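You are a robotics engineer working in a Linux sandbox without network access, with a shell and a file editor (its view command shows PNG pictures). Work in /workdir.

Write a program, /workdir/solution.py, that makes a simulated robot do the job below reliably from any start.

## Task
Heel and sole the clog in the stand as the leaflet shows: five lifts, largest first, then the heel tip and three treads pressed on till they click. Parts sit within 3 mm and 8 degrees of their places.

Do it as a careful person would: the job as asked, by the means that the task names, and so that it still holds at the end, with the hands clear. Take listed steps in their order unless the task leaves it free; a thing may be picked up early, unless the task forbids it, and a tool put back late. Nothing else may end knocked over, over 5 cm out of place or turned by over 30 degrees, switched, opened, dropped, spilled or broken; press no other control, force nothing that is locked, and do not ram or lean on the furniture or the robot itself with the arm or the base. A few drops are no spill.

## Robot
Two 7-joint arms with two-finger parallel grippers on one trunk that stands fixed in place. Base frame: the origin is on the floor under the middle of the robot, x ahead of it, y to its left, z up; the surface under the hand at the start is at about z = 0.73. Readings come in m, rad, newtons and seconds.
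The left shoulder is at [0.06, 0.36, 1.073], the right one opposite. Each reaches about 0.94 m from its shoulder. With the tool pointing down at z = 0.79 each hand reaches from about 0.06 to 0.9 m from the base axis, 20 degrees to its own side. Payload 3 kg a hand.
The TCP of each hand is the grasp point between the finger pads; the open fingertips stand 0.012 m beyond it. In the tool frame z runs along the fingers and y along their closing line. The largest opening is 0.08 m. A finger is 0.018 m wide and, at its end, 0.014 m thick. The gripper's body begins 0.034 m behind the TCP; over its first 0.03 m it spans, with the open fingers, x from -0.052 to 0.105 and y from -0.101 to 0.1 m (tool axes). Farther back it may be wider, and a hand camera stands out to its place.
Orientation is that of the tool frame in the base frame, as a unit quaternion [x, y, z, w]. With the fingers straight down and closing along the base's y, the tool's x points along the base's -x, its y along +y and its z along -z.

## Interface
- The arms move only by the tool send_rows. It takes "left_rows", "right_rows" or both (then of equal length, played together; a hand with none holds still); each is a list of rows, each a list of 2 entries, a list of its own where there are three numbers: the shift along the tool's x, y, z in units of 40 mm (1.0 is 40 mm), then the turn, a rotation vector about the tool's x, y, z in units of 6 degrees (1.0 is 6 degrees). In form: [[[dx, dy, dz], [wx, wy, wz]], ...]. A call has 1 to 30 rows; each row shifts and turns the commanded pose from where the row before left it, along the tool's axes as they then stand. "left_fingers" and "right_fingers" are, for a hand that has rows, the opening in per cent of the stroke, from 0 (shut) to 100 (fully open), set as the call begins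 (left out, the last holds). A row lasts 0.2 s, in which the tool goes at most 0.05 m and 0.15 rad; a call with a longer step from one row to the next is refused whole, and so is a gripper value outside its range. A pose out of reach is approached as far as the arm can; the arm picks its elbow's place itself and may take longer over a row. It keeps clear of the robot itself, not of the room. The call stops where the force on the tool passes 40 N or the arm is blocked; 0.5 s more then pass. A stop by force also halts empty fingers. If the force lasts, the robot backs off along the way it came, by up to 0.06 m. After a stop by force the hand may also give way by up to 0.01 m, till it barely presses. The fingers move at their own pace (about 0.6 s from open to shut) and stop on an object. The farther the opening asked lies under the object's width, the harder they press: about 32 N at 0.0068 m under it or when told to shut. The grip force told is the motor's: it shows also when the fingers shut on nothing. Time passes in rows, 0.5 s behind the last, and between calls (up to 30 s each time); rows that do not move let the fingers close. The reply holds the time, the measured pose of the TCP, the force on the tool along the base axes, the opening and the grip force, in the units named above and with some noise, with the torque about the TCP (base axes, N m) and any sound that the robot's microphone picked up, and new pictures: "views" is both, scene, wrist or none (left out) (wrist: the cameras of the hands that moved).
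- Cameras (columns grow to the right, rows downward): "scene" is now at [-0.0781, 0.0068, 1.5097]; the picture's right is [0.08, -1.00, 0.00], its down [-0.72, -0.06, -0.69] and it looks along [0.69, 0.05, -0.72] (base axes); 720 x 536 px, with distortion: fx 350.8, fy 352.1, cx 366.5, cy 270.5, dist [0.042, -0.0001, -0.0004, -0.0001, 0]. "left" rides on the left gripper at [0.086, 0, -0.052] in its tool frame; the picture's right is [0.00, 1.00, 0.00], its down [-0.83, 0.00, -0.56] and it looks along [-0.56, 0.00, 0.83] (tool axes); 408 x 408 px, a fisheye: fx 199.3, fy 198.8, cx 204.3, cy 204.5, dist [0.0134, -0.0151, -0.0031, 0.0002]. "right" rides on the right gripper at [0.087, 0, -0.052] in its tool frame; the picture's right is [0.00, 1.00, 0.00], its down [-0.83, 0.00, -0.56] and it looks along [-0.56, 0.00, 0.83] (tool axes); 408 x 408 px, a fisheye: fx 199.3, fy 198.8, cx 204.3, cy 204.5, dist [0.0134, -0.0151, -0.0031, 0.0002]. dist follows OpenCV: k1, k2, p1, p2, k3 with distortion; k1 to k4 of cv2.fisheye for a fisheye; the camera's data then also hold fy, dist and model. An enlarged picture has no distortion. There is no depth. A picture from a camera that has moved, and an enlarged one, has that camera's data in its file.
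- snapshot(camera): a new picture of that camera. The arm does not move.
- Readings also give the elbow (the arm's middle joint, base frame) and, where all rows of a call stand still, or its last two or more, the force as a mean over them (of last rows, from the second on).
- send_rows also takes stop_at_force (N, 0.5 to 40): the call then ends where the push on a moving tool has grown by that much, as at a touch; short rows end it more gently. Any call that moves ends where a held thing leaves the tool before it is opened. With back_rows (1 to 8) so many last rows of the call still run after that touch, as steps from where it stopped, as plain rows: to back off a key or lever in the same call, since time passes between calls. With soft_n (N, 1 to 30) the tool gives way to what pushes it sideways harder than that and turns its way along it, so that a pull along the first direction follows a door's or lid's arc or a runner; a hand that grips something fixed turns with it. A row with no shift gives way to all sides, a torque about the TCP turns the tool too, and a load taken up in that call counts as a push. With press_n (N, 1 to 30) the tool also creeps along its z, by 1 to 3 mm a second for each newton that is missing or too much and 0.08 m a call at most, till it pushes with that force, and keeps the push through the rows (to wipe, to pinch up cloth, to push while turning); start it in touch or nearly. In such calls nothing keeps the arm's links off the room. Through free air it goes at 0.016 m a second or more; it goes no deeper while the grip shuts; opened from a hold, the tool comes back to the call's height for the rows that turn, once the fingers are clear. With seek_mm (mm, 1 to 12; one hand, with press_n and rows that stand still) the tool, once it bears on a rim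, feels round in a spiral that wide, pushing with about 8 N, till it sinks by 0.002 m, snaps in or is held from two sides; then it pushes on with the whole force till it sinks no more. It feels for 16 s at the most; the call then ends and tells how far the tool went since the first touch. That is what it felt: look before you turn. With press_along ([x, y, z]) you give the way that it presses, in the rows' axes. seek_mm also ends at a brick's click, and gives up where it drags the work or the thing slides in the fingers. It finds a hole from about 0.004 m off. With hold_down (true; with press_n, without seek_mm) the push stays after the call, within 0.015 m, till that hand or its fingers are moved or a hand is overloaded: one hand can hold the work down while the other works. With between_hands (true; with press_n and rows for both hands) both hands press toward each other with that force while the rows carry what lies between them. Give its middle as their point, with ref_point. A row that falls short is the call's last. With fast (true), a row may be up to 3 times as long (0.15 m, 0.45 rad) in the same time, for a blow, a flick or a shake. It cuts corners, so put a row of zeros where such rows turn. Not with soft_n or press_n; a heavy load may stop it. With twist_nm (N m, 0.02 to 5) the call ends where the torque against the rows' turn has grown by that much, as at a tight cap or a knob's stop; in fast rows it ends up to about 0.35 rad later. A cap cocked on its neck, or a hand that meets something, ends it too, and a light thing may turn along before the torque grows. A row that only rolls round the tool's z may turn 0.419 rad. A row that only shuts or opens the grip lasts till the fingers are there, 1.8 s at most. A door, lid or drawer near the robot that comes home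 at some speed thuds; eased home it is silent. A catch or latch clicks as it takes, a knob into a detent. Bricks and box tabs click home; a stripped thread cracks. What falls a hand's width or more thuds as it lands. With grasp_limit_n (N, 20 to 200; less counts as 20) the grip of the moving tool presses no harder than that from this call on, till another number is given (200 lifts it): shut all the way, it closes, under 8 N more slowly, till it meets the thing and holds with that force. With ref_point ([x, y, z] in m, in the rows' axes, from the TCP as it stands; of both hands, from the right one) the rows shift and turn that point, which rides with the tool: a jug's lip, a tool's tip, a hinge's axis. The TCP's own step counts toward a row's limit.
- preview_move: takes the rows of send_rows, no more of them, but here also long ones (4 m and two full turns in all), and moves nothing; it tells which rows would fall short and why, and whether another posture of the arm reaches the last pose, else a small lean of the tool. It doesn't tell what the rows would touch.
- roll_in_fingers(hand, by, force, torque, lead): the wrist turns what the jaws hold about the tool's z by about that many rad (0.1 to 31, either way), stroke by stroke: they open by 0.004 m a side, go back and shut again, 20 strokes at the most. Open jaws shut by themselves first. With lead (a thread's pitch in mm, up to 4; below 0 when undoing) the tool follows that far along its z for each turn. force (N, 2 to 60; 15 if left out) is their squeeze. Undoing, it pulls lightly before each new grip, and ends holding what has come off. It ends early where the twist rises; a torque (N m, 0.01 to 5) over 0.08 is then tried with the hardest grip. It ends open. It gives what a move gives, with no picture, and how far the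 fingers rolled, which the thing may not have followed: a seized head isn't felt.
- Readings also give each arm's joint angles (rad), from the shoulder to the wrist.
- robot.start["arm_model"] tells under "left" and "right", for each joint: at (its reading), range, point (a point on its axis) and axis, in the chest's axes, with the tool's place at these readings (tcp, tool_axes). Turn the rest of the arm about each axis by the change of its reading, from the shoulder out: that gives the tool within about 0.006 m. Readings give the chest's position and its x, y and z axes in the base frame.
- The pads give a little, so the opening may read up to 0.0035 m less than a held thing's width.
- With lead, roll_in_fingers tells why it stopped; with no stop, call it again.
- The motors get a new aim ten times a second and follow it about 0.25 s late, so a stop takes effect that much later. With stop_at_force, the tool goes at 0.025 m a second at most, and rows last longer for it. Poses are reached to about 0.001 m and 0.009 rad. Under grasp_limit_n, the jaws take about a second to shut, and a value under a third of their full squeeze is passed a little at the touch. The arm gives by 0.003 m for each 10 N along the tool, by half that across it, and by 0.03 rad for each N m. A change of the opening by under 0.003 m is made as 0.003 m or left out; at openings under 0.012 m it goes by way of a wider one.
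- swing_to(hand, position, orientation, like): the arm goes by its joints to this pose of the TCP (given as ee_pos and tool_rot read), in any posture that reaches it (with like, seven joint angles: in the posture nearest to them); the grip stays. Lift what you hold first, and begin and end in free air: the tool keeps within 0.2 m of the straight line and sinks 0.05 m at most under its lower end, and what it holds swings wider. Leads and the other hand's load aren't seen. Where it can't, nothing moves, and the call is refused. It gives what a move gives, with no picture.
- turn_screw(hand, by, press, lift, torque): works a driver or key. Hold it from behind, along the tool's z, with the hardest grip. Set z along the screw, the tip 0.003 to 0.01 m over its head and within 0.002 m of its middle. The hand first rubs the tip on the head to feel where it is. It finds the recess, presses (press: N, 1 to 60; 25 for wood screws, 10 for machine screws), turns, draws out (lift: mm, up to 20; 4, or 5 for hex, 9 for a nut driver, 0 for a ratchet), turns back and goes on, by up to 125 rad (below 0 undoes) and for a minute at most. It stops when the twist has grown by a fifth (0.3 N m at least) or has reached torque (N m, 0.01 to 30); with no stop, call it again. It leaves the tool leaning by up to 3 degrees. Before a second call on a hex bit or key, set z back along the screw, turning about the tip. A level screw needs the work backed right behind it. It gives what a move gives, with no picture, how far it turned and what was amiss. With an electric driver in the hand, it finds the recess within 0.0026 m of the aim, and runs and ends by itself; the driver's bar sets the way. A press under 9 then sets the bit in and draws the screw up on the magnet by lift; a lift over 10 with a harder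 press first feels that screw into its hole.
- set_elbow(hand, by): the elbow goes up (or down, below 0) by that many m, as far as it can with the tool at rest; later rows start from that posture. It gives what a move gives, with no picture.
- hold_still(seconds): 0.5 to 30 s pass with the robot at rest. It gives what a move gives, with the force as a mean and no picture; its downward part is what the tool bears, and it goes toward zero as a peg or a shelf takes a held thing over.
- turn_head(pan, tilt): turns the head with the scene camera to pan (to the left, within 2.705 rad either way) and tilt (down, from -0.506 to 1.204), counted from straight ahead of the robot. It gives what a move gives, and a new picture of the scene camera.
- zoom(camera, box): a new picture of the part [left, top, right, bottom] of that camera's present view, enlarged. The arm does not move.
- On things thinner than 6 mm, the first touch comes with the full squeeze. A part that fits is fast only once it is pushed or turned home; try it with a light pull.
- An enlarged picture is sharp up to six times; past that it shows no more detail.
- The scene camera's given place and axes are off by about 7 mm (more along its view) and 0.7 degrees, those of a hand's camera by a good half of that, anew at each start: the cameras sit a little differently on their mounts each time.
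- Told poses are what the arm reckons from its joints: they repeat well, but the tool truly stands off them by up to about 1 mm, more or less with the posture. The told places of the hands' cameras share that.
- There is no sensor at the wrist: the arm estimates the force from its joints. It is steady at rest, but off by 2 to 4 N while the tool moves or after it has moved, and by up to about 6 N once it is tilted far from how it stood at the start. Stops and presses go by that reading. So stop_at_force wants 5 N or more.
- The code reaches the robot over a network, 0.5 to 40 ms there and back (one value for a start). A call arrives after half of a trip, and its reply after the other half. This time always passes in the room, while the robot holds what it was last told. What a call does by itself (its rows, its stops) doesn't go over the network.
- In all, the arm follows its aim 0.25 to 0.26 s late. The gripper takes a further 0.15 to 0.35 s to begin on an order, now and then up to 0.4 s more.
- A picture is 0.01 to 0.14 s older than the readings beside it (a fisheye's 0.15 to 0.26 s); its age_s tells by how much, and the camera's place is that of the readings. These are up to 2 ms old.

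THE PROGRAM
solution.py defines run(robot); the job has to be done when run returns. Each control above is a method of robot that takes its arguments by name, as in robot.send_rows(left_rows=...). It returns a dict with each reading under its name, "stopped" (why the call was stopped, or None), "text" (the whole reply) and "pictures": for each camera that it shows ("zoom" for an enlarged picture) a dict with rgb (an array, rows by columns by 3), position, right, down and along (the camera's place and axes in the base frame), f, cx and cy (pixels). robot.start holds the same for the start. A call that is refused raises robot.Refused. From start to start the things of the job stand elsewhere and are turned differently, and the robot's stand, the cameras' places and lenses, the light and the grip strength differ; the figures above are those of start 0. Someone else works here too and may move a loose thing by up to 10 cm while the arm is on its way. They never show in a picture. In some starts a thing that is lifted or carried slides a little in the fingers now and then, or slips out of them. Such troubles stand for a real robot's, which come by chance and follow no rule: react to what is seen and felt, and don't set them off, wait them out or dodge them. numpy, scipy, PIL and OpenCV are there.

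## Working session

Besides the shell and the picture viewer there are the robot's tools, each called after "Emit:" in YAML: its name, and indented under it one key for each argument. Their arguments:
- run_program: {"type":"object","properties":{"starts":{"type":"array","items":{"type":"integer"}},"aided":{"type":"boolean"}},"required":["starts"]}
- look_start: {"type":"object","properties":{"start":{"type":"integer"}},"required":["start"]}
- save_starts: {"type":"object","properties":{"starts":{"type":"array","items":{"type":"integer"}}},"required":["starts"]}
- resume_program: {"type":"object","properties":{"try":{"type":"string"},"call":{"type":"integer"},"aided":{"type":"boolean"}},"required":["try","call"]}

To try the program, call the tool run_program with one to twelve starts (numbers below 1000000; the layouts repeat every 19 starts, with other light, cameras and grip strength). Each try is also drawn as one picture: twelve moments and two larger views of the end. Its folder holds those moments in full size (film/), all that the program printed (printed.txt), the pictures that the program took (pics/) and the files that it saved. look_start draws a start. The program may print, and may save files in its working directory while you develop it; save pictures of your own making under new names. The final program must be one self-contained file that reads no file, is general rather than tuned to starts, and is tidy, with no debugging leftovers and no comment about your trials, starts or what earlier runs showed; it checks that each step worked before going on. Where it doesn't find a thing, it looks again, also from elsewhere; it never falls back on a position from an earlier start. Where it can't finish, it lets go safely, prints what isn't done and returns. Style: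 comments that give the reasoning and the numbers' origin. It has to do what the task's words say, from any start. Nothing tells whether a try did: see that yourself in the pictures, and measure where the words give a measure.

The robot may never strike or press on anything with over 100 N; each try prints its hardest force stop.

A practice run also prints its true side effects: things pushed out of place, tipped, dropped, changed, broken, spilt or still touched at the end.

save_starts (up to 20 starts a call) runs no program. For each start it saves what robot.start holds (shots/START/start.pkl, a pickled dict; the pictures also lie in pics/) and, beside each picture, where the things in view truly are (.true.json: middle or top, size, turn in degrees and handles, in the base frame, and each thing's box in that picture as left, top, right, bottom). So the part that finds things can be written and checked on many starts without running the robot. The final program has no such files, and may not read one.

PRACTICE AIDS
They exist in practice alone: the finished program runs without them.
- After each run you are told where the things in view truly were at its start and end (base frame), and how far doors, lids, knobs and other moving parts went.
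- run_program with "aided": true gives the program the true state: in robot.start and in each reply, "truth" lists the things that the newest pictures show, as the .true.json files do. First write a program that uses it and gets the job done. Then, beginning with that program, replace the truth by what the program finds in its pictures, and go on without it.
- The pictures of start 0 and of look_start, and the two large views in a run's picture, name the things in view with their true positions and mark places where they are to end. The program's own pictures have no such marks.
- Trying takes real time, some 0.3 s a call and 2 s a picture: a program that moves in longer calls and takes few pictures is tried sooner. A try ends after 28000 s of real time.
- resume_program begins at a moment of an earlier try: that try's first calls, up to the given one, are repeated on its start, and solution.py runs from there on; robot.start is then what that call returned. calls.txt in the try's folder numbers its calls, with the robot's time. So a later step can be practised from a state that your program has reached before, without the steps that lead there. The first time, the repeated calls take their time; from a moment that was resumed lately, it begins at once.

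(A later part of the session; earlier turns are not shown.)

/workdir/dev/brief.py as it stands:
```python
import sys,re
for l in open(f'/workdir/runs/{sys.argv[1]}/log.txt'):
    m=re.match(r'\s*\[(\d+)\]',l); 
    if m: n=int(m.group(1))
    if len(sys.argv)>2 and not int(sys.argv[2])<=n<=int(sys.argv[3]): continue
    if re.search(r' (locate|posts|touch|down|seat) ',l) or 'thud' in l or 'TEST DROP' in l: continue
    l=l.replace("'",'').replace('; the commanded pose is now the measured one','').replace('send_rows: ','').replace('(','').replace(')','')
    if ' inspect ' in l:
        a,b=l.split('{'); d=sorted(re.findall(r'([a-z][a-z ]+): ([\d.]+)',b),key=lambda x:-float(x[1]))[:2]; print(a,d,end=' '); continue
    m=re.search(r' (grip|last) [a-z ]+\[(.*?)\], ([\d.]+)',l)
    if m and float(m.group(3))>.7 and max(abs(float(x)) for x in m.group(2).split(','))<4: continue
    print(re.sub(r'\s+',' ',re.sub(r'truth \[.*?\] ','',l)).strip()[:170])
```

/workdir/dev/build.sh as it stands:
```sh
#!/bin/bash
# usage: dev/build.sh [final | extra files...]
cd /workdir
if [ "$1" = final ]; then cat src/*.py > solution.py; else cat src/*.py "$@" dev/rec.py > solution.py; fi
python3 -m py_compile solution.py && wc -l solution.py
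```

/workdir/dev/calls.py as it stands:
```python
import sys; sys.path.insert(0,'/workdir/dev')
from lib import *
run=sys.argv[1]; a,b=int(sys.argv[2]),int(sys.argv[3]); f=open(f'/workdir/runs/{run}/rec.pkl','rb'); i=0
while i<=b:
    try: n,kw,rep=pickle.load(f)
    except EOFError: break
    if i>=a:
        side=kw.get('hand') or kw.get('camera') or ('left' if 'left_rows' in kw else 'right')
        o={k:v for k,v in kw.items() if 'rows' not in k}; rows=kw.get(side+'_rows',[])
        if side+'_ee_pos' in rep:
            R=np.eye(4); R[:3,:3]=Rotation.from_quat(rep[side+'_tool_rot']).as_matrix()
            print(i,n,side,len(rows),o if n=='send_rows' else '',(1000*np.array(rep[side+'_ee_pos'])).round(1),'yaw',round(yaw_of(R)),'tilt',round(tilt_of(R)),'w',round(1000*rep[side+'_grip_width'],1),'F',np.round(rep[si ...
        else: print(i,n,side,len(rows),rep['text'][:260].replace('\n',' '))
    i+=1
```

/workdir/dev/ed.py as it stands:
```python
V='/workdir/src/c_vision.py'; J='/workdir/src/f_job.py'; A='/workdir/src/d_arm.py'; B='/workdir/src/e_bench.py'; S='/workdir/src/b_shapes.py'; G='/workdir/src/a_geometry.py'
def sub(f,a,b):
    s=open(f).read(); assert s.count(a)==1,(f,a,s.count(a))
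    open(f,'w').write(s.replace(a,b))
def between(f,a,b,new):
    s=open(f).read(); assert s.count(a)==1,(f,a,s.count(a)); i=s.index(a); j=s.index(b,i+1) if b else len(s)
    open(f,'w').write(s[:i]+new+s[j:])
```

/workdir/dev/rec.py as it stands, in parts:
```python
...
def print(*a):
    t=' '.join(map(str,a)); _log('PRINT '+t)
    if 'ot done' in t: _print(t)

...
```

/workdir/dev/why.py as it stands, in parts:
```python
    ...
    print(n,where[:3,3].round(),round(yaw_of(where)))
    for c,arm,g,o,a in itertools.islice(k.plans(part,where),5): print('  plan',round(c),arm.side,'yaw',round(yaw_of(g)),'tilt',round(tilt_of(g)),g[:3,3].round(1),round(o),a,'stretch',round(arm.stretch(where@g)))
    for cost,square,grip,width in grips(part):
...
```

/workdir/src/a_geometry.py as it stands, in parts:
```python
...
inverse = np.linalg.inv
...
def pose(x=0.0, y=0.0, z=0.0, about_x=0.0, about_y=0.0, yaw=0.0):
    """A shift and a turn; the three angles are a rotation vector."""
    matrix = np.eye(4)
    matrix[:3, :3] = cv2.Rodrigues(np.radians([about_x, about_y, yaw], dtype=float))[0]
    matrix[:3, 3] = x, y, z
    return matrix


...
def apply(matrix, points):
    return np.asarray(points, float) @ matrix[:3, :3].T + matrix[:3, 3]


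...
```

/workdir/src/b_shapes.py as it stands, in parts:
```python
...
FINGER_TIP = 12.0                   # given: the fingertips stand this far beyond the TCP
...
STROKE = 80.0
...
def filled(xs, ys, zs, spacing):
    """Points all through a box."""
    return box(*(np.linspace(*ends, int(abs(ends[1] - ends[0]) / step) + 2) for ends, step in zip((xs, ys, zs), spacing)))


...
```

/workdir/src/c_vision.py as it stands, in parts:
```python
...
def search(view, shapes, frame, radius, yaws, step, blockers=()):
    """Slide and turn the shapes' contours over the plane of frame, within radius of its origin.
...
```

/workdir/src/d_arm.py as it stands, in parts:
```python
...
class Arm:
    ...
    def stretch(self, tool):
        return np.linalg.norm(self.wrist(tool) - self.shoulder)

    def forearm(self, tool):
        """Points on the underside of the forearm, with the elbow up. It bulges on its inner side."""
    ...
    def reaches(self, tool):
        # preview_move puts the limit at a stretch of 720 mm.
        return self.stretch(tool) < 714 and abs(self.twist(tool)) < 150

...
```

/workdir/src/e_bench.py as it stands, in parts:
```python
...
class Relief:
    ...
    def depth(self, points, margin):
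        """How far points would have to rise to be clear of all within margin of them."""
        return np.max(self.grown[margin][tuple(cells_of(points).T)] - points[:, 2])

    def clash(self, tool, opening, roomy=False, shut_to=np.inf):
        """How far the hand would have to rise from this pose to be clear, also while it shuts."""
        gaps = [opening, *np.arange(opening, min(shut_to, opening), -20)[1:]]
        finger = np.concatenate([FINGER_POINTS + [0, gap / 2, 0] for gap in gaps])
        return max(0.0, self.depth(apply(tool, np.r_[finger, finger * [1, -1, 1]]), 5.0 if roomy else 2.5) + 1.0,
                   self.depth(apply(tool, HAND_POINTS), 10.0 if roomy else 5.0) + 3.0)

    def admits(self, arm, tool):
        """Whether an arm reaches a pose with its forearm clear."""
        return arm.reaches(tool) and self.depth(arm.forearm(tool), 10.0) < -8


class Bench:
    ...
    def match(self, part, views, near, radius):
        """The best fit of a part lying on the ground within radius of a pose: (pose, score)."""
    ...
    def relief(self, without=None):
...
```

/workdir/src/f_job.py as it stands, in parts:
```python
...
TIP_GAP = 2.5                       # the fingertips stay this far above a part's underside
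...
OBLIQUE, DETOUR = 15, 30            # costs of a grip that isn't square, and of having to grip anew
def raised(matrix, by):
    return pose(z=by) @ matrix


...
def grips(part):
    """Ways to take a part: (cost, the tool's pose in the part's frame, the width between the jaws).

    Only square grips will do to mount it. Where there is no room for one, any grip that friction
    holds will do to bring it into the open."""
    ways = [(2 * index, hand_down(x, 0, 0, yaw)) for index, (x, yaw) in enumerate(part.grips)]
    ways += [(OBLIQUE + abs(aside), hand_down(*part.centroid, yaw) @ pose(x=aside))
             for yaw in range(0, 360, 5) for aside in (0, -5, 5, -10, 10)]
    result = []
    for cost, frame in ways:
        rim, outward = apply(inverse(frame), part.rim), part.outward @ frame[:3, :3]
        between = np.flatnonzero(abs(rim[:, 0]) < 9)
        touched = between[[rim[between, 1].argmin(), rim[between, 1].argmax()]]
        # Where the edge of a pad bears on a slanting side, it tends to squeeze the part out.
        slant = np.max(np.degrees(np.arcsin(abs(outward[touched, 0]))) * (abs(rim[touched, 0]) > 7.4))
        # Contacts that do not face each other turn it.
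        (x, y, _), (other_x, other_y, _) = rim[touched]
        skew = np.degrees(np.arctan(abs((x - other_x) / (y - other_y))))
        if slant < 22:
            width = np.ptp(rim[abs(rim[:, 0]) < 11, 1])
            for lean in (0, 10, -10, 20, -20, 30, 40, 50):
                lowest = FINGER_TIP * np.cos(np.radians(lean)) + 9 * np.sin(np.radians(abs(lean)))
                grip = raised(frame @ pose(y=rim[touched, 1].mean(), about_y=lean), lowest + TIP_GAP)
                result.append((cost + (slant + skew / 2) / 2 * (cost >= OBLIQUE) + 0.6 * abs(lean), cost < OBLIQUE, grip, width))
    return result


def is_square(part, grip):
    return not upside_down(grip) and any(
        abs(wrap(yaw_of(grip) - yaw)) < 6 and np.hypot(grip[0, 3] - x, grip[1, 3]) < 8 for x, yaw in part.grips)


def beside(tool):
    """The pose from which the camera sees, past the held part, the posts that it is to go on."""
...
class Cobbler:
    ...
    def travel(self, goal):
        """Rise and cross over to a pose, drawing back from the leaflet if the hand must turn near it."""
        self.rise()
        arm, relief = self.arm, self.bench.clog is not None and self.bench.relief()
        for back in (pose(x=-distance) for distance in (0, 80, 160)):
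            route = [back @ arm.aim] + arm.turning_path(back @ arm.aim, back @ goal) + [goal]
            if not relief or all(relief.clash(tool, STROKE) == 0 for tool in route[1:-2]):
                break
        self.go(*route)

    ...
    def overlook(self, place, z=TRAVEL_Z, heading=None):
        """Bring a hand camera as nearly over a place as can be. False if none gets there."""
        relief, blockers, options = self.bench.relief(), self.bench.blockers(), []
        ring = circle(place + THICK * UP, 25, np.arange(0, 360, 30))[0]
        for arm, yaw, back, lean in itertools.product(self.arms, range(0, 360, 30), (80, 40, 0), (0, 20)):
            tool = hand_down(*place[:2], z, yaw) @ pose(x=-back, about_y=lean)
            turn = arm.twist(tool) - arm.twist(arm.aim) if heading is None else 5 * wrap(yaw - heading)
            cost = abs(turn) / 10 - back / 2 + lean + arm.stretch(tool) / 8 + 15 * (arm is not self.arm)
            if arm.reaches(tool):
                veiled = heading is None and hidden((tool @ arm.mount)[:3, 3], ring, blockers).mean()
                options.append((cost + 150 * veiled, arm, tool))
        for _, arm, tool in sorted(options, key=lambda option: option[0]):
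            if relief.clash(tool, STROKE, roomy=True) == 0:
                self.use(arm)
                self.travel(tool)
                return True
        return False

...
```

View /workdir/pics/m.png

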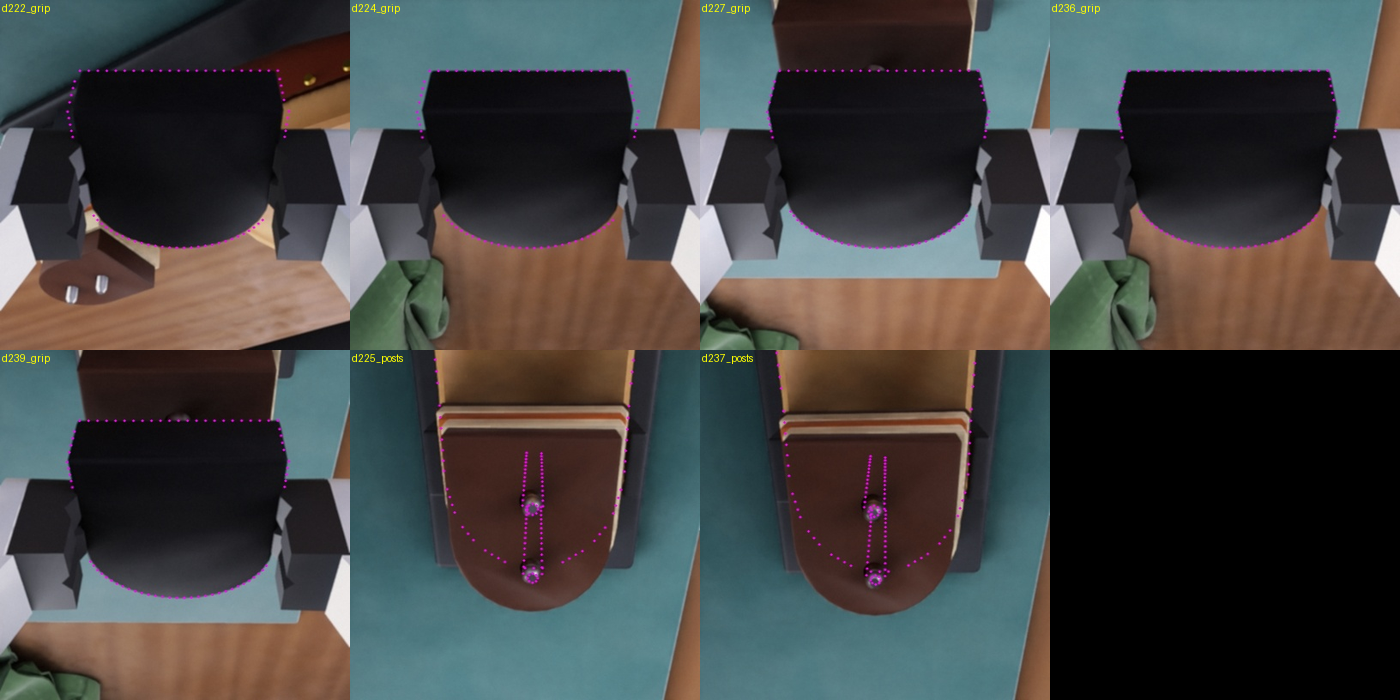

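```bash
cd /workdir; OMP_NUM_THREADS=1 python3 dev/t6.py > /tmp/t6_old.txt; python3 - <<'EOF'
exec(open('dev/ed.py').read())
between(J,'''    result = []
    for cost, frame in ways:''','''def is_square''','''    result = []
    for lean in (0, 10, -10, 20, -20, 30, 40, 50):
        # Only the lowest 5 mm of a pad bear well on a part; when it leans, that is one of its corners.
        pad = apply(pose(about_y=lean), filled((-9, 9), (0, 0), (0, FINGER_TIP), (0.5, 1, 0.5)))
        lowest = pad[:, 2].max()
        bearing = pad[pad[:, 2] > lowest - 5, 0]
        half, middle = np.ptp(bearing) / 2, (bearing.min() + bearing.max()) / 2
        for cost, frame in ways:
            rim, outward = apply(inverse(frame), part.rim), part.outward @ frame[:3, :3]
            between = np.flatnonzero(abs(rim[:, 0]) < half)
            touched = between[[rim[between, 1].argmin(), rim[between, 1].argmax()]]
            # Where the edge of a pad bears on a slanting side, it tends to squeeze the part out.
            slant = np.max(np.degrees(np.arcsin(abs(outward[touched, 0]))) * (abs(rim[touched, 0]) > half - 1.6))
            # Contacts that do not face each other turn it.
            (x, y, _), (other_x, other_y, _) = rim[touched]
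            skew = np.degrees(np.arctan(abs((x - other_x) / (y - other_y))))
            if slant < 22:
                square = cost < OBLIQUE
                grip = raised(frame @ pose(-middle, (y + other_y) / 2, about_y=lean), lowest + TIP_GAP)
                result.append((cost + (slant + skew / 2) / 2 * (not square) + 0.6 * abs(lean), square, grip,
                               np.ptp(rim[abs(rim[:, 0]) < 11, 1])))
    return result


''')
sub(A,"return self.stretch(tool) < 714 and","return self.stretch(tool) < 718 and")
sub(B,"self.depth(arm.forearm(tool), 10.0) < -8","self.depth(arm.forearm(tool), 10.0) < -4")
sub(J,'''        """Rise and cross over to a pose, drawing back from the leaflet if the hand must turn near it."""''','''        """Rise and cross over to a pose. The hand draws back to turn if it lacks the room or the reach."""''')
sub(J,'''            if not relief or all(relief.clash(tool, STROKE) == 0 for tool in route[1:-2]):''','''            if not relief or all(relief.clash(tool, STROKE) == 0 and arm.stretch(tool) < 712 for tool in route[1:-2]):''')
sub(J,'''            if arm.reaches(tool):
                veiled''','''            if arm.reaches(tool) and arm.stretch(tool) < 712:
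                veiled''')
EOF
OMP_NUM_THREADS=1 python3 dev/t6.py > /tmp/t6_new.txt; cat /tmp/t6_new.txt; diff /tmp/t6_old.txt /tmp/t6_new.txt | grep -c '^>'; OMP_NUM_THREADS=1 python3 dev/why.py 022_start7 243 201 | grep plan
```

```text
0 l180/0(2) l90/0(4) l180/0(2) l180/10-8(15) l90/20(47) l180/0(2) r50/0(64) r90/0(0) r0/0(2) 2.1s
1 r90/0(12) l35/10(64) l270/10(12) r90/20(56) l180/0(5) r250/0-8(64) r320/0(45) r90/0(0) r0/0(0) 1.2s
2 l180/0(2) l90/0(4) l180/0(2) r0/10(9) r0/0(0) r320/0(58) r90/0(0) r90/0(0) r0/0(0) 0.7s
3 l90/0(4) l315/0(54) l180/0(2) l290/10-8(86) l180/0(2) l90/10(18) r270/0(5) r90/0(0) r0/0(0) 1.7s
4 l90/0(4) l90/0(4) l180/0(2) l180/10(20) l270/10(23) r50/0(48) r90/0(0) r90/0(0) r180/0(32) 0.7s
5 l90/10(10) l180/10-8(24) l180/0(2) l270/0(8) l0/20(42) r0/10-8(13) r90/0(0) r90/0(0) r345/0(62) 0.7s
6 l90/0(6) l180/0(2) l180/0(2) l270/10(22) l180/0(2) l0/20(50) r270/0(5) r90/0(4) r0/10(18) 0.6s
7 l90/10(16) l180/0(2) l270/10(12) r260/20+8(79) l180/0-8(20) r95/30(84) r90/0(0) r270/0(2) r0/0(3) 1.2s
8 l180/0(2) l180/10(8) l180/0(2) l305/0(57) l50/0(45) l180/0-8(6) r270/0(5) r25/0(45) r0/0(0) 0.9s
9 l180/0(2) l180/0(2) r0/0(3) l180/0(5) l130/0(45) l90/10(22) l90/0(0) l90/0+8(4) r0/0(3) 0.7s
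10 l180/0(2) l180/0+8(18) l180/0(2) l180/10(20) l180/0(2) l45/0(46) r165/0(52) r155/0(45) r105/0-8(62) 1.0s
11 l180/10(11) l90/0(4) l90/0+8(19) r270/10(63) l90/0(7) l180/0(13) l90/0(0) r15/0(50) r0/0(3) 0.8s
12 l270/10(12) l180/0(2) l180/0(2) l90/0(4) l180/0(2) r180/0-16(55) r90/0(0) r270/0(2) r0/0(0) 0.6s
13 l180/0(2) l180/10(8) l180/0(2) r170/10-8(78) l180/10(11) r330/10-8(80) r90/0(0) r90/0(0) r0/0(0) 4.8s
14 l180/0(2) l0/10(36) l180/0(2) l180/10(8) l180/0(8) l180/10-8(12) r55/0-8(61) r270/0(2) r325/0(46) 1.0s
15 l180/0(2) l180/0(2) l180/0(2) r0/0(3) l0/30(51) r0/10-8(13) r40/0+8(49) r90/0(0) r0/0(1) 0.6s
16 l90/0(4) l180/0(2) l90/0(4) l270/0+8(10) l0/10-8(40) r0/10+16(29) r90/0(0) r90/0(0) r0/0(4) 0.6s
17 l270/0(6) l180/0(2) l180/10(8) l180/10(20) l180/0(2) r180/0-16(66) r175/10(63) r90/0(0) r215/0(46) 2.0s
18 l180/0(2) l270/0(6) l180/0(2) r270/10(15) l270/20(58) r135/0+8(53) r90/0(0) r90/0(0) r0/0(1) 0.8s
17
  plan 92 right yaw 110 tilt 20 [  8.3 -11.3  16.9] 57 0 stretch 717
  plan 93 right yaw 105 tilt 30 [ 5.5 -6.1 17.4] 74 -8 stretch 707
  plan 93 right yaw 100 tilt 30 [  5.5 -11.1  17.4] 56 0 stretch 705
  plan 94 right yaw 95 tilt 30 [  4.7 -11.1  17.4] 56 0 stretch 709
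  plan 94 right yaw 110 tilt 30 [ 6.3 -6.  17.4] 75 -8 stretch 704
```

```bash
cd /workdir; python3 - <<'EOF'
exec(open('dev/ed.py').read())
sub(J,"(slant + skew / 2) / 2 * (not square)","(slant + skew / 4) * (not square)")
sub(J,"""        # Only the lowest 5 mm of a pad bear well""","""        # Only the lowest 4 mm of a pad bear well""")
sub(J,"lowest - 5, 0]","lowest - 4, 0]")
EOF
sed -i 's/islice(k.plans(part,where),5)/islice(k.plans(part,where),12)/' dev/why.py; OMP_NUM_THREADS=1 python3 dev/why.py 022_start7 201 | grep plan;  OMP_NUM_THREADS=1 python3 dev/t6.py
```

```text
  plan 91 right yaw 100 tilt 30 [ 4.6 -5.7 17.4] 57 0 stretch 710
  plan 100 right yaw 120 tilt 30 [ 4.6  4.8 17.4] 74 -8 stretch 712
  plan 100 right yaw 105 tilt 30 [ 5.2 -5.7 17.4] 74 -8 stretch 707
  plan 103 right yaw 100 tilt 30 [ 4.6 -5.7 17.4] 53 0 stretch 710
  plan 105 right yaw 110 tilt 30 [ 6.3 -5.5 17.4] 75 -8 stretch 705
  plan 108 right yaw 95 tilt 30 [  4.8 -10.6  17.4] 56 0 stretch 709
  plan 111 right yaw 105 tilt 30 [  6.4 -10.6  17.4] 72 -8 stretch 703
  plan 112 right yaw 100 tilt 30 [  5.6 -10.6  17.4] 72 -8 stretch 705
  plan 112 right yaw 105 tilt 30 [ 5.2 -5.7 17.4] 70 -8 stretch 707
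  plan 115 right yaw 105 tilt 20 [  6.4 -10.6  16.9] 68 8 stretch 721
  plan 117 right yaw 110 tilt 30 [ 6.3 -5.5 17.4] 71 -8 stretch 705
  plan 120 right yaw 95 tilt 30 [  4.8 -10.6  17.4] 52 0 stretch 709
0 l180/0(2) l90/0(4) l180/0(2) l180/10-8(15) l90/20(47) l180/0(2) r50/0(66) r90/0(0) r0/0(2) 2.3s
1 r90/0(12) l35/10(64) l270/10(12) r90/20(56) l180/0(5) r250/0-8(64) r320/0(45) r90/0(0) r0/0(0) 1.1s
2 l180/0(2) l90/0(4) l180/0(2) r0/10(9) r0/0(0) r320/0(58) r90/0(0) r90/0(0) r0/0(0) 0.7s
3 l90/0(4) l315/0(54) l180/0(2) l290/10-8(96) l180/0(2) l90/10(18) r270/0(5) r90/0(0) r0/0(0) 1.9s
4 l90/0(4) l90/0(4) l180/0(2) l180/10(20) l270/10(23) r50/0(48) r90/0(0) r90/0(0) r180/0(32) 0.7s
5 l90/10(10) l180/10-8(24) l180/0(2) l270/0(8) l0/20(42) r0/10-8(13) r90/0(0) r90/0(0) r345/0(62) 0.7s
6 l90/0(6) l180/0(2) l180/0(2) l270/10(22) l180/0(2) l0/20(50) r270/0(5) r90/0(4) r0/10(18) 0.6s
7 l90/10(16) l180/0(2) l270/10(12) r260/20+8(84) l180/0-8(20) r90/30+8(90) r90/0(0) r270/0(2) r0/0(3) 1.2s
8 l180/0(2) l180/10(8) l180/0(2) l305/0(57) l50/0(45) l180/0-8(6) r270/0(5) r25/0(45) r0/0(0) 0.8s
9 l180/0(2) l180/0(2) r0/0(3) l180/0(5) l130/0(45) l90/10(22) l90/0(0) l90/0+8(4) r0/0(3) 0.6s
10 l180/0(2) l180/0+8(18) l180/0(2) l180/10(20) l180/0(2) l45/0(46) r180/0(53) r155/0(45) r105/0-8(70) 1.2s
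11 l180/10(11) l90/0(4) l90/0+8(19) r270/10(63) l90/0(7) l180/0(13) l90/0(0) r15/0(50) r0/0(3) 0.8s
12 l270/10(12) l180/0(2) l180/0(2) l90/0(4) l180/0(2) r180/0-16(55) r90/0(0) r270/0(2) r0/0(0) 0.6s
13 l180/0(2) l180/10(8) l180/0(2) r165/20(83) l180/10(11) r330/10-8(83) r90/0(0) r90/0(0) r0/0(0) 4.6s
14 l180/0(2) l0/10(36) l180/0(2) l180/10(8) l180/0(8) l180/10-8(12) r55/0-8(61) r270/0(2) r325/0(46) 1.0s
15 l180/0(2) l180/0(2) l180/0(2) r0/0(3) l0/30(51) r0/10-8(13) r40/0+8(49) r90/0(0) r0/0(1) 0.7s
16 l90/0(4) l180/0(2) l90/0(4) l270/0+8(10) l0/10(36) r0/10+16(29) r90/0(0) r90/0(0) r0/0(4) 0.6s
17 l270/0(6) l180/0(2) l180/10(8) l180/10(20) l180/0(2) r180/0-16(66) r175/10(63) r90/0(0) r215/0(46) 1.8s
18 l180/0(2) l270/0(6) l180/0(2) r270/10(15) l90/20-8(58) r135/0+8(53) r90/0(0) r90/0(0) r0/0(1) 0.8s
```

```bash
cd /workdir; dev/build.sh; cat > dev/batch.py <<'EOF'
import sys,glob,re
for f in sorted(glob.glob(f'/workdir/runs/{sys.argv[1]}_start*/log.txt'),key=lambda f:int(re.search(r'start(\d+)',f)[1])):
    L=open(f).read().split('\n'); s=int(re.search(r'start(\d+)',f)[1])
    print('==',s,'layout',s%19,'snaps',sum('heard=snap' in l for l in L),'setdowns',sum('setdown' in l for l in L),'inspects',sum('] inspect' in l for l in L),'' if any('PRINT Done' in l for l in L) else 'NOT DONE')
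    n=''
    for l in L:
        m=re.match(r' *(\[\d+\])',l); n=m[1] if m else n
        if l.startswith('PRINT') and 'Done' not in l or re.search('pressed|seek',l): print('   ',n,re.sub(r'stopped in row.*?: |; the commanded.*|; trying again|PRINT ','',l)[:150])
EOF
```

```text
1896 solution.py
```

Emit:
run_program:
  starts: [7,26,22,32,20,29]
  aided: true

```text
start 7: the program ran to its end; ended at 1051 s after 624 calls; force stops 0; side effects: none; picture: runs/023_start7/film.png
truly, at the start (base frame, m): largest heel lift middle [0.81, 0.073, 0.741], turned -82.0 degrees; large heel lift middle [0.73, 0.201, 0.741], turned -64.0 degrees; medium heel lift middle [0.692, 0.089, 0.741], turned -151.0 degrees; small heel lift middle [0.827, -0.021, 0.741], turned 138.0 degrees; smallest heel lift middle [0.836, 0.153, 0.741], turned -152.0 degrees; black heel tip middle [0.887, -0.113, 0.741], turned -109.0 degrees; ball tread middle [0.701, -0.328, 0.741], turned -32.0 degrees; front tread middle [0.755, -0.496, 0.739], turned -15.0 degrees; toe plate middle [0.603, -0.406, 0.735], turned -141.0 degrees; unfinished wooden clog middle [0.725, -0.12, 0.792], turned -90.0 degrees; iron shoe stand middle [0.725, -0.12, 0.774], turned -90.0 degrees; green shorts middle [0.896, 0.413, 0.763], its own corners (two of the hem, then the upper outer ends) [[0.85, 0.423, 0.731], [0.859, 0.294, 0.731], [0.963, 0.295, 0.736], [0.989, 0.443, 0.732]], the middle of its top edge [0.916, 0.337, 0.731], 18% lying open
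truly, at the end (base frame, m): largest heel lift middle [0.727, -0.03, 0.781], turned -90.0 degrees; large heel lift middle [0.727, -0.031, 0.791], turned -90.0 degrees; medium heel lift middle [0.727, -0.032, 0.801], turned -90.0 degrees; small heel lift middle [0.727, -0.033, 0.811], turned -90.0 degrees; smallest heel lift middle [0.727, -0.034, 0.821], turned -90.0 degrees; black heel tip middle [0.726, -0.035, 0.832], turned -90.0 degrees; ball tread middle [0.726, -0.148, 0.831], turned -90.0 degrees; front tread middle [0.726, -0.182, 0.831], turned -90.0 degrees; toe plate middle [0.726, -0.216, 0.831], turned -90.0 degrees

start 26: the program ran to its end; ended at 1545 s after 654 calls; force stops 0; side effects: none; picture: runs/023_start26/film.png
truly, at the start (base frame, m): largest heel lift middle [0.81, 0.073, 0.741], turned -82.0 degrees; large heel lift middle [0.73, 0.201, 0.741], turned -64.0 degrees; medium heel lift middle [0.692, 0.089, 0.741], turned -151.0 degrees; small heel lift middle [0.827, -0.021, 0.741], turned 138.0 degrees; smallest heel lift middle [0.836, 0.153, 0.741], turned -152.0 degrees; black heel tip middle [0.887, -0.113, 0.741], turned -109.0 degrees; ball tread middle [0.701, -0.328, 0.741], turned -32.0 degrees; front tread middle [0.755, -0.496, 0.739], turned -15.0 degrees; toe plate middle [0.603, -0.406, 0.735], turned -141.0 degrees; unfinished wooden clog middle [0.725, -0.12, 0.792], turned -90.0 degrees; iron shoe stand middle [0.725, -0.12, 0.774], turned -90.0 degrees
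truly, at the end (base frame, m): largest heel lift middle [0.725, -0.029, 0.781], turned -89.0 degrees; large heel lift middle [0.725, -0.03, 0.791], turned -89.0 degrees; medium heel lift middle [0.725, -0.031, 0.801], turned -90.0 degrees; small heel lift middle [0.725, -0.032, 0.811], turned -90.0 degrees; smallest heel lift middle [0.726, -0.033, 0.821], turned -90.0 degrees; black heel tip middle [0.702, -0.062, 0.799], turned 168.0 degrees; ball tread middle [0.701, -0.328, 0.741], turned -31.0 degrees; front tread middle [0.755, -0.497, 0.739], turned -15.0 degrees; toe plate middle [0.603, -0.406, 0.735], turned -141.0 degrees
Not done: heel tip, toe plate, ball tread, front tread

start 22: the program ran to its end; ended at 602 s after 291 calls; force stops 0; side effects: none; picture: runs/023_start22/film.png
truly, at the start (base frame, m): largest heel lift middle [0.774, 0.149, 0.741], turned -96.0 degrees; large heel lift middle [0.843, 0.348, 0.741], turned -54.0 degrees; medium heel lift middle [0.62, 0.319, 0.741], turned -55.0 degrees; small heel lift middle [0.784, -0.008, 0.741], turned 43.0 degrees; smallest heel lift middle [0.714, 0.295, 0.741], turned 176.0 degrees; black heel tip middle [0.84, 0.123, 0.741], turned 91.0 degrees; ball tread middle [0.468, -0.097, 0.735], turned -127.0 degrees; front tread middle [0.551, -0.354, 0.735], turned -2.0 degrees; toe plate middle [0.689, -0.269, 0.741], turned -39.0 degrees; finished wooden clog middle [0.802, -0.195, 0.778], turned -90.0 degrees; unfinished wooden clog middle [0.675, 0.03, 0.792], turned -90.0 degrees; iron shoe stand middle [0.675, 0.03, 0.774], turned -90.0 degrees; teal work mat middle [0.73, 0.03, 0.733], turned -90.0 degrees; clog leaflet middle [0.991, -0.039, 0.863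], turned -89.0 degrees
truly, at the end (base frame, m): largest heel lift middle [0.676, 0.122, 0.781], turned -90.0 degrees; large heel lift middle [0.676, 0.12, 0.791], turned -90.0 degrees; medium heel lift middle [0.675, 0.119, 0.801], turned -90.0 degrees; small heel lift middle [0.676, 0.119, 0.811], turned -89.0 degrees; smallest heel lift middle [0.676, 0.117, 0.821], turned -89.0 degrees; black heel tip middle [0.676, 0.116, 0.832], turned -90.0 degrees; ball tread middle [0.676, 0.003, 0.831], turned -90.0 degrees; front tread middle [0.676, -0.031, 0.831], turned -90.0 degrees; toe plate middle [0.676, -0.065, 0.831], turned -90.0 degrees

start 32: the program ran to its end; ended at 624 s after 309 calls; force stops 0; side effects: none; picture: runs/023_start32/film.png
truly, at the start (base frame, m): largest heel lift middle [0.698, 0.125, 0.741], turned -170.0 degrees; large heel lift middle [0.733, 0.216, 0.741], turned -71.0 degrees; medium heel lift middle [0.57, 0.281, 0.741], turned 23.0 degrees; small heel lift middle [0.664, -0.078, 0.741], turned 178.0 degrees; smallest heel lift middle [0.568, 0.149, 0.741], turned 82.0 degrees; black heel tip middle [0.679, -0.14, 0.741], turned -5.0 degrees; ball tread middle [0.478, -0.265, 0.738], turned 69.0 degrees; front tread middle [0.506, -0.334, 0.741], turned 121.0 degrees; toe plate middle [0.544, -0.43, 0.741], turned -134.0 degrees; finished wooden clog middle [0.702, -0.295, 0.778], turned -90.0 degrees; unfinished wooden clog middle [0.575, -0.07, 0.792], turned -90.0 degrees; iron shoe stand middle [0.575, -0.07, 0.774], turned -90.0 degrees; teal work mat middle [0.63, -0.07, 0.733], turned -90.0 degrees; clog leaflet middle [0.898, -0.025, 0.863], turned -91.0 degrees
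truly, at the end (base frame, m): largest heel lift middle [0.576, 0.02, 0.781], turned -90.0 degrees; large heel lift middle [0.576, 0.018, 0.791], turned -90.0 degrees; medium heel lift middle [0.576, 0.017, 0.801], turned -90.0 degrees; small heel lift middle [0.576, 0.017, 0.811], turned -90.0 degrees; smallest heel lift middle [0.576, 0.016, 0.821], turned -90.0 degrees; black heel tip middle [0.576, 0.015, 0.832], turned -90.0 degrees; ball tread middle [0.576, -0.099, 0.831], turned -90.0 degrees; front tread middle [0.576, -0.133, 0.831], turned -90.0 degrees; toe plate middle [0.576, -0.167, 0.831], turned -90.0 degrees; green shorts middle [0.746, 0.463, 0.763], its own corners (two of the hem, then the upper outer ends) [[0.7, 0.473, 0.731], [0.709, 0.344, 0.731], [0.813, 0.345, 0.736], [0.839, 0.493, 0.732]], the middle of its top edge [0.766, 0.387, 0.731], 18% lying open; finished wooden clog middle [0.702, -0.295, 0.778], turned -90.0 degrees

start 20: the program ran to its end; ended at 660 s after 355 calls; force stops 0; side effects: none; picture: runs/023_start20/film.png
truly, at the start (base frame, m): largest heel lift middle [0.768, -0.061, 0.741], turned -97.0 degrees; large heel lift middle [0.844, 0.181, 0.741], turned -163.0 degrees; medium heel lift middle [0.661, 0.057, 0.741], turned -174.0 degrees; small heel lift middle [0.846, -0.083, 0.741], turned -94.0 degrees; smallest heel lift middle [0.63, 0.2, 0.741], turned 40.0 degrees; black heel tip middle [0.793, -0.166, 0.741], turned 70.0 degrees; ball tread middle [0.537, -0.363, 0.735], turned -131.0 degrees; front tread middle [0.651, -0.488, 0.74], turned -130.0 degrees; toe plate middle [0.678, -0.361, 0.741], turned -174.0 degrees; unfinished wooden clog middle [0.675, -0.12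, 0.792], turned -90.0 degrees; iron shoe stand middle [0.675, -0.12, 0.774], turned -90.0 degrees; finished wooden clog middle [0.802, -0.345, 0.778], turned -90.0 degrees
truly, at the end (base frame, m): largest heel lift middle [0.675, -0.03, 0.781], turned -90.0 degrees; large heel lift middle [0.675, -0.031, 0.791], turned -90.0 degrees; medium heel lift middle [0.675, -0.033, 0.801], turned -90.0 degrees; small heel lift middle [0.51, -0.09, 0.735], turned -89.0 degrees; smallest heel lift middle [0.63, 0.2, 0.741], turned 40.0 degrees; black heel tip middle [0.793, -0.166, 0.741], turned 70.0 degrees; ball tread middle [0.537, -0.363, 0.735], turned -131.0 degrees; front tread middle [0.651, -0.488, 0.74], turned -130.0 degrees; toe plate middle [0.678, -0.361, 0.741], turned -174.0 degrees
Not done: small lift, smallest lift, heel tip, toe plate, ball tread, front tread

start 29: the program ran to its end; ended at 893 s after 392 calls; force stops 0; side effects: none; picture: runs/023_start29/film.png
truly, at the start (base frame, m): largest heel lift middle [0.652, 0.237, 0.741], turned 166.0 degrees; large heel lift middle [0.587, 0.376, 0.741], turned -164.0 degrees; medium heel lift middle [0.506, 0.212, 0.741], turned -98.0 degrees; small heel lift middle [0.735, 0.252, 0.741], turned -155.0 degrees; smallest heel lift middle [0.702, 0.331, 0.741], turned 93.0 degrees; black heel tip middle [0.694, 0.02, 0.741], turned -74.0 degrees; ball tread middle [0.585, -0.284, 0.741], turned 22.0 degrees; front tread middle [0.61, -0.158, 0.741], turned 49.0 degrees; toe plate middle [0.497, -0.33, 0.74], turned 29.0 degrees; finished wooden clog middle [0.702, -0.195, 0.778], turned -90.0 degrees; unfinished wooden clog middle [0.575, 0.03, 0.792], turned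 -90.0 degrees; iron shoe stand middle [0.575, 0.03, 0.774], turned -90.0 degrees; teal work mat middle [0.63, 0.03, 0.733], turned -90.0 degrees
truly, at the end (base frame, m): largest heel lift middle [0.577, 0.121, 0.781], turned -90.0 degrees; large heel lift middle [0.577, 0.119, 0.791], turned -90.0 degrees; medium heel lift middle [0.577, 0.119, 0.801], turned -90.0 degrees; small heel lift middle [0.577, 0.117, 0.811], turned -90.0 degrees; smallest heel lift middle [0.577, 0.116, 0.821], turned -90.0 degrees; black heel tip middle [0.576, 0.116, 0.832], turned -90.0 degrees; ball tread middle [0.576, 0.002, 0.831], turned -90.0 degrees; front tread middle [0.576, -0.032, 0.831], turned -90.0 degrees; toe plate middle [0.576, -0.066, 0.831], turned -90.0 degrees; green shorts middle [0.746, 0.562, 0.763], its own corners (two of the hem, then the upper outer ends) [[0.701, 0.573, 0.731], [0.709, 0.444, 0.731], [0.814, 0.444, 0.736], [0.839, 0.593, 0.732]], the middle of its top edge [0.766, 0.487, 0.731], 18% lying open
```

```bash
cd /workdir; python3 dev/batch.py $(ls runs | tail -1 | cut -c1-3)
```

```text
== 7 layout 7 snaps 4 setdowns 3 inspects 19 
    [130] small lift: there is no room for the hand round it
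    [175] small lift: there is no room for the hand round it
    [220] small lift: there is no room for the hand round it
    [265] small lift: there is no room for the hand round it
    [310] small lift: there is no room for the hand round it
    [355] small lift: there is no room for the hand round it
== 20 layout 1 snaps 0 setdowns 5 inspects 10 NOT DONE
    [29] largest lift: there is no room for the hand round it
    [192] small lift: there is no room for the hand round it
    [247] small lift: the left arm falls short of its goal
    [247] small lift: the left arm falls short of its goal
    [247] small lift: the left arm falls short of its goal
    [280] small lift: the left arm falls short of its goal
    [288] small lift: the left arm falls short of its goal
    [296] small lift: the left arm falls short of its goal
    [326] small lift: the left arm falls short of its goal
    [334] small lift: the left arm falls short of its goal
    [342] small lift: the left arm falls short of its goal
    [347] small lift: it could not be put on
    [347] Not done: small lift, smallest lift, heel tip, toe plate, ball tread, front tread
== 22 layout 3 snaps 4 setdowns 1 inspects 10 
== 26 layout 7 snaps 0 setdowns 4 inspects 24 NOT DONE
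    [260] heel tip: the held thing left the tool
    [309] heel tip: it has moved
    [327] heel tip: it has moved
    [346] heel tip: it has moved
    [367] heel tip: it has moved
    [388] heel tip: it has moved
    [412] heel tip: it has moved
    [438] heel tip: it has moved
    [469] heel tip: it has moved
    [499] heel tip: it has moved
    [535] heel tip: it has moved
    [574] heel tip: it has moved
    [613] heel tip: the fingers shut on nothing
    [651] heel tip: it has moved
    [651] heel tip: it could not be put on
    [651] Not done: heel tip, toe plate, ball tread, front tread
== 29 layout 10 snaps 4 setdowns 4 inspects 15 
    [212] toe plate: it has moved
    [306] ball tread: the held thing left the tool
== 32 layout 13 snaps 4 setdowns 1 inspects 10 
```

```bash
cd /workdir; python3 dev/brief.py 023_start20 20 300 | cut -c1-200;  python3 dev/calls.py 023_start20 222 256 j | cut -c1-220
```

```text
[29] inspect largest lift  [('largest lift', '1.0'), ('heel tip', '0.45')] rel [-59. 93. 4.] tilt 0
PRINT largest lift: there is no room for the hand round it; trying again
[73] inspect largest lift  [('largest lift', '1.0'), ('heel tip', '0.44')] rel [-59. 93. 4.] tilt 0
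[74] plan largest lift right, cost, 10, yaw, 90, tilt, 0, 66, 0, [-1.5, -0. , 14.6]
[103] inspect large lift  [('large lift', '0.98'), ('heel tip', '0.44')] rel [-301. 170. 5.] tilt 0
[104] plan large lift left, cost, 56, yaw, 180, tilt, 40, 65, 0, [ 9.5, 0. , 17.5]
[114] setdown large lift [770. , 110. , 736.79], 0, 0.0
[121] inspect large lift  [('large lift', '0.98'), ('heel tip', '0.43')] rel [-231. 96. 5.] tilt 0
[122] plan large lift left, cost, 2, yaw, 180, tilt, 0, 65, 0, [ 8. , -0. , 14.5]
[146] inspect medium lift  [('medium lift', '0.99'), ('heel tip', '0.45')] rel [-178. -13. 5.] tilt 0
[147] plan medium lift left, cost, 12, yaw, -90, tilt, 10, 62, 0, [ 0.5, -1.8, 15.9]
[174] inspect small lift  [('small lift', '0.98'), ('heel tip', '0.48')] rel [-37. 171. 5.] tilt 0
[175] plan small lift right, cost, 54, yaw, 90, tilt, 20, 60, 0, [ 1.5, -0.5, 16.9]
[185] setdown small lift [770. , 110. , 736.79], 45, 0.0
[192] inspect small lift  [('small lift', '1.0'), ('heel tip', '0.45')] rel [-228. 97. 5.] tilt 0
PRINT small lift: there is no room for the hand round it; trying again
[236] inspect small lift  [('small lift', '0.98'), ('heel tip', '0.46')] rel [-228. 97. 5.] tilt 0
[237] plan small lift left, cost, 5, yaw, 180, tilt, 0, 57, 0, [ 8. , 0. , 14.5]
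PRINT small lift: the left arm falls short of its goal; trying again
PRINT small lift: the left arm falls short of its goal; trying again
PRINT small lift: the left arm falls short of its goal; trying again
[259] setdown small lift [770. , 110. , 736.79], 0, 0.0
[266] inspect small lift  [('small lift', '0.99'), ('heel tip', '0.45')] rel [-229. 96. 5.] tilt 0
[267] plan small lift left, cost, 5, yaw, 90, tilt, 0, 60, 0, [ 1.5, 0. , 14.5]
PRINT small lift: the left arm falls short of its goal; trying again
PRINT small lift: the left arm falls short of its goal; trying again
PRINT small lift: the left arm falls short of its goal; trying again
222 preview_move left 3 left hand would fall short: row 2, 3 (row 2: the arm would meet the other arm; short by 0.045 m and 0.209 rad; no clear posture reaches the last pose from here)
223 send_rows right 6 {'right_fingers': 82.75} [700.1  70.  890.2] yaw 30 tilt 0 w 66.3 F [-0. -1.  0.] J [ 0.13  1.12  0.84  1.07 -0.78  1.25 -2.78]  
224 send_rows right 30 {} [701.1  69.8 942. ] yaw -154 tilt 0 w 66.3 F [ 0. -0. -1.] J [ 0.33  0.93  0.44  1.05 -0.37  1.24  0.3 ]  
225 send_rows right 9 {} [701.   69.9 949.6] yaw -180 tilt 0 w 66.3 F [ 1. -1. -1.] J [ 0.37  0.91  0.37  1.04 -0.3   1.24  0.71]  
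226 snapshot right 0 taken
227 send_rows right 21 {} [700.6  70.1 949.8] yaw -90 tilt 0 w 66.3 F [ 2. -1.  1.] J [ 0.25  0.96  0.61  1.04 -0.52  1.28 -0.78]  
228 snapshot right 0 taken
229 send_rows right 21 {} [701.1  70.4 949.3] yaw 0 tilt 0 w 66.3 F [ 0. -2.  0.] J [ 0.16  1.04  0.82  1.02 -0.71  1.34 -2.29]  
230 snapshot right 0 taken
231 send_rows right 30 {} [ 391.5 -461.8  999.1] yaw -174 tilt 0 w 66.3 F [ 0. -2.  0.] J [-0.88 -0.63  0.61  2.78  0.43  0.95 -0.74]  
232 send_rows right 6 {} [ 381.1 -479.9 1000.8] yaw -180 tilt 0 w 66.3 F [-0. -1. -1.] J [-0.92 -0.65  0.59  2.79  0.42  0.96 -0.69]  
233 send_rows left 20 {} [700.9  70.1 949.8] yaw 90 tilt 0 w 60.2 F [0. 1. 2.] J [ 2.83 -0.9  -2.11  1.48 -0.81  1.22 -0.73]  
234 snapshot left 0 taken
235 send_rows left 18 {} [700.3  69.  889.8] yaw 30 tilt 0 w 60.2 F [0. 1. 2.] J [ 2.79 -1.08 -2.03  1.5  -1.01  1.21 -1.7 ]  
236 zoom left 0 2.86 times; it has an f, cx and cy of its own
237 preview_move left 3 every row is in reach
238 send_rows left 6 {'left_fingers': 71.12500000000001} [700.4  69.  889.8] yaw 30 tilt 0 w 57.2 F [0. 1. 2.] J [ 2.79 -1.08 -2.03  1.5  -1.01  1.21 -1.7 ]  
239 send_rows left 24 {} [774.8 103.  889.3] yaw 132 tilt 0 w 57.2 F [0. 2. 2.] J [ 2.86 -1.28 -1.94  1.14 -1.14  1.38 -0.09]  
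240 send_rows left 28 {'stop_at_force': 8.0} [774.3 102.5 772.5] yaw 132 tilt 0 w 57.2 F [0. 2. 0.] J [ 2.86 -1.57 -1.82  1.08 -1.45  1.35 -0.07]  
241 zoom left 0 3.39 times; it has an f, cx and cy of its own
242 send_rows left 7 {'stop_at_force': 8.0} [775.  103.1 764.5] yaw 132 tilt 0 w 57.2 F [1. 2. 1.] J [ 2.86 -1.6  -1.79  1.06 -1.49  1.36 -0.07]  
243 send_rows left 11 {'stop_at_force': 8.0} [775.2 103.5 750.3] yaw 132 tilt 0 w 57.2 F [1. 1. 0.] J [ 2.86 -1.68 -1.71  1.04 -1.59  1.39 -0.08]  
244 send_rows left 6 {'left_fingers': 0.0} [775.2 103.5 750.2] yaw 132 tilt 0 w 45.2 F [1. 1. 0.] J [ 2.86 -1.68 -1.71  1.04 -1.59  1.39 -0.08]  
245 send_rows left 5 {} [775.2 103.3 770.2] yaw 132 tilt 0 w 45.2 F [0. 1. 0.] J [ 2.85 -1.62 -1.75  1.07 -1.53  1.39 -0.07]  
246 send_rows left 7 {} [774.9 103.  889.2] yaw 132 tilt 0 w 45.2 F [-1.  2. -2.] J [ 2.82 -1.43 -1.72  1.13 -1.37  1.5  -0.06]  
247 zoom left 0 2.54 times; it has an f, cx and cy of its own
248 send_rows left 12 {} [750.4  57.1 889.7] yaw 122 tilt 0 w 45.2 F [-0.  2. -1.] J [ 2.86 -1.52 -1.58  1.16 -1.52  1.58 -0.14]  time: 492.1
249 send_rows left 9 {} [749.1  55.2 889.3] yaw 121 tilt 0 w 45.2 F [-1.  2. -1.] J [ 2.86 -1.52 -1.58  1.17 -1.52  1.58 -0.14]  time: 492.8
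250 send_rows left 9 {} [748.   53.4 889.2] yaw 121 tilt 0 w 45.2 F [-0.  2. -1.] J [ 2.86 -1.52 -1.58  1.17 -1.52  1.58 -0.15]  time: 493.6
251 send_rows left 6 {'left_fingers': 0.0} [748.   53.5 889.2] yaw 121 tilt 0 w 45.2 F [-0.  2. -1.] J [ 2.86 -1.52 -1.58  1.17 -1.52  1.58 -0.15]  
252 send_rows left 12 {} [746.4  51.8 889.4] yaw 120 tilt 0 w 45.2 F [-0.  1. -1.] J [ 2.86 -1.55 -1.54  1.17 -1.56  1.6  -0.15]  time: 496.3
253 send_rows left 8 {} [744.4  50.  889.1] yaw 120 tilt 0 w 45.2 F [-0.  1. -1.] J [ 2.86 -1.55 -1.54  1.18 -1.56  1.6  -0.16]  time: 497.0
254 send_rows left 8 {} [743.4  49.  889.3] yaw 119 tilt 0 w 45.2 F [-1.  0. -0.] J [ 2.86 -1.55 -1.54  1.18 -1.56  1.6  -0.16]  time: 497.7
255 send_rows left 6 {'left_fingers': 0.0} [743.4  48.9 889.3] yaw 119 tilt 0 w 45.2 F [-1.  0. -0.] J [ 2.86 -1.55 -1.54  1.18 -1.56  1.6  -0.16]  
256 send_rows left 10 {} [742.3  47.3 889.2] yaw 119 tilt 1 w 45.2 F [ 0.  1. -1.] J [ 2.85 -1.55 -1.55  1.2  -1.56  1.59 -0.16]  time: 500.4
```

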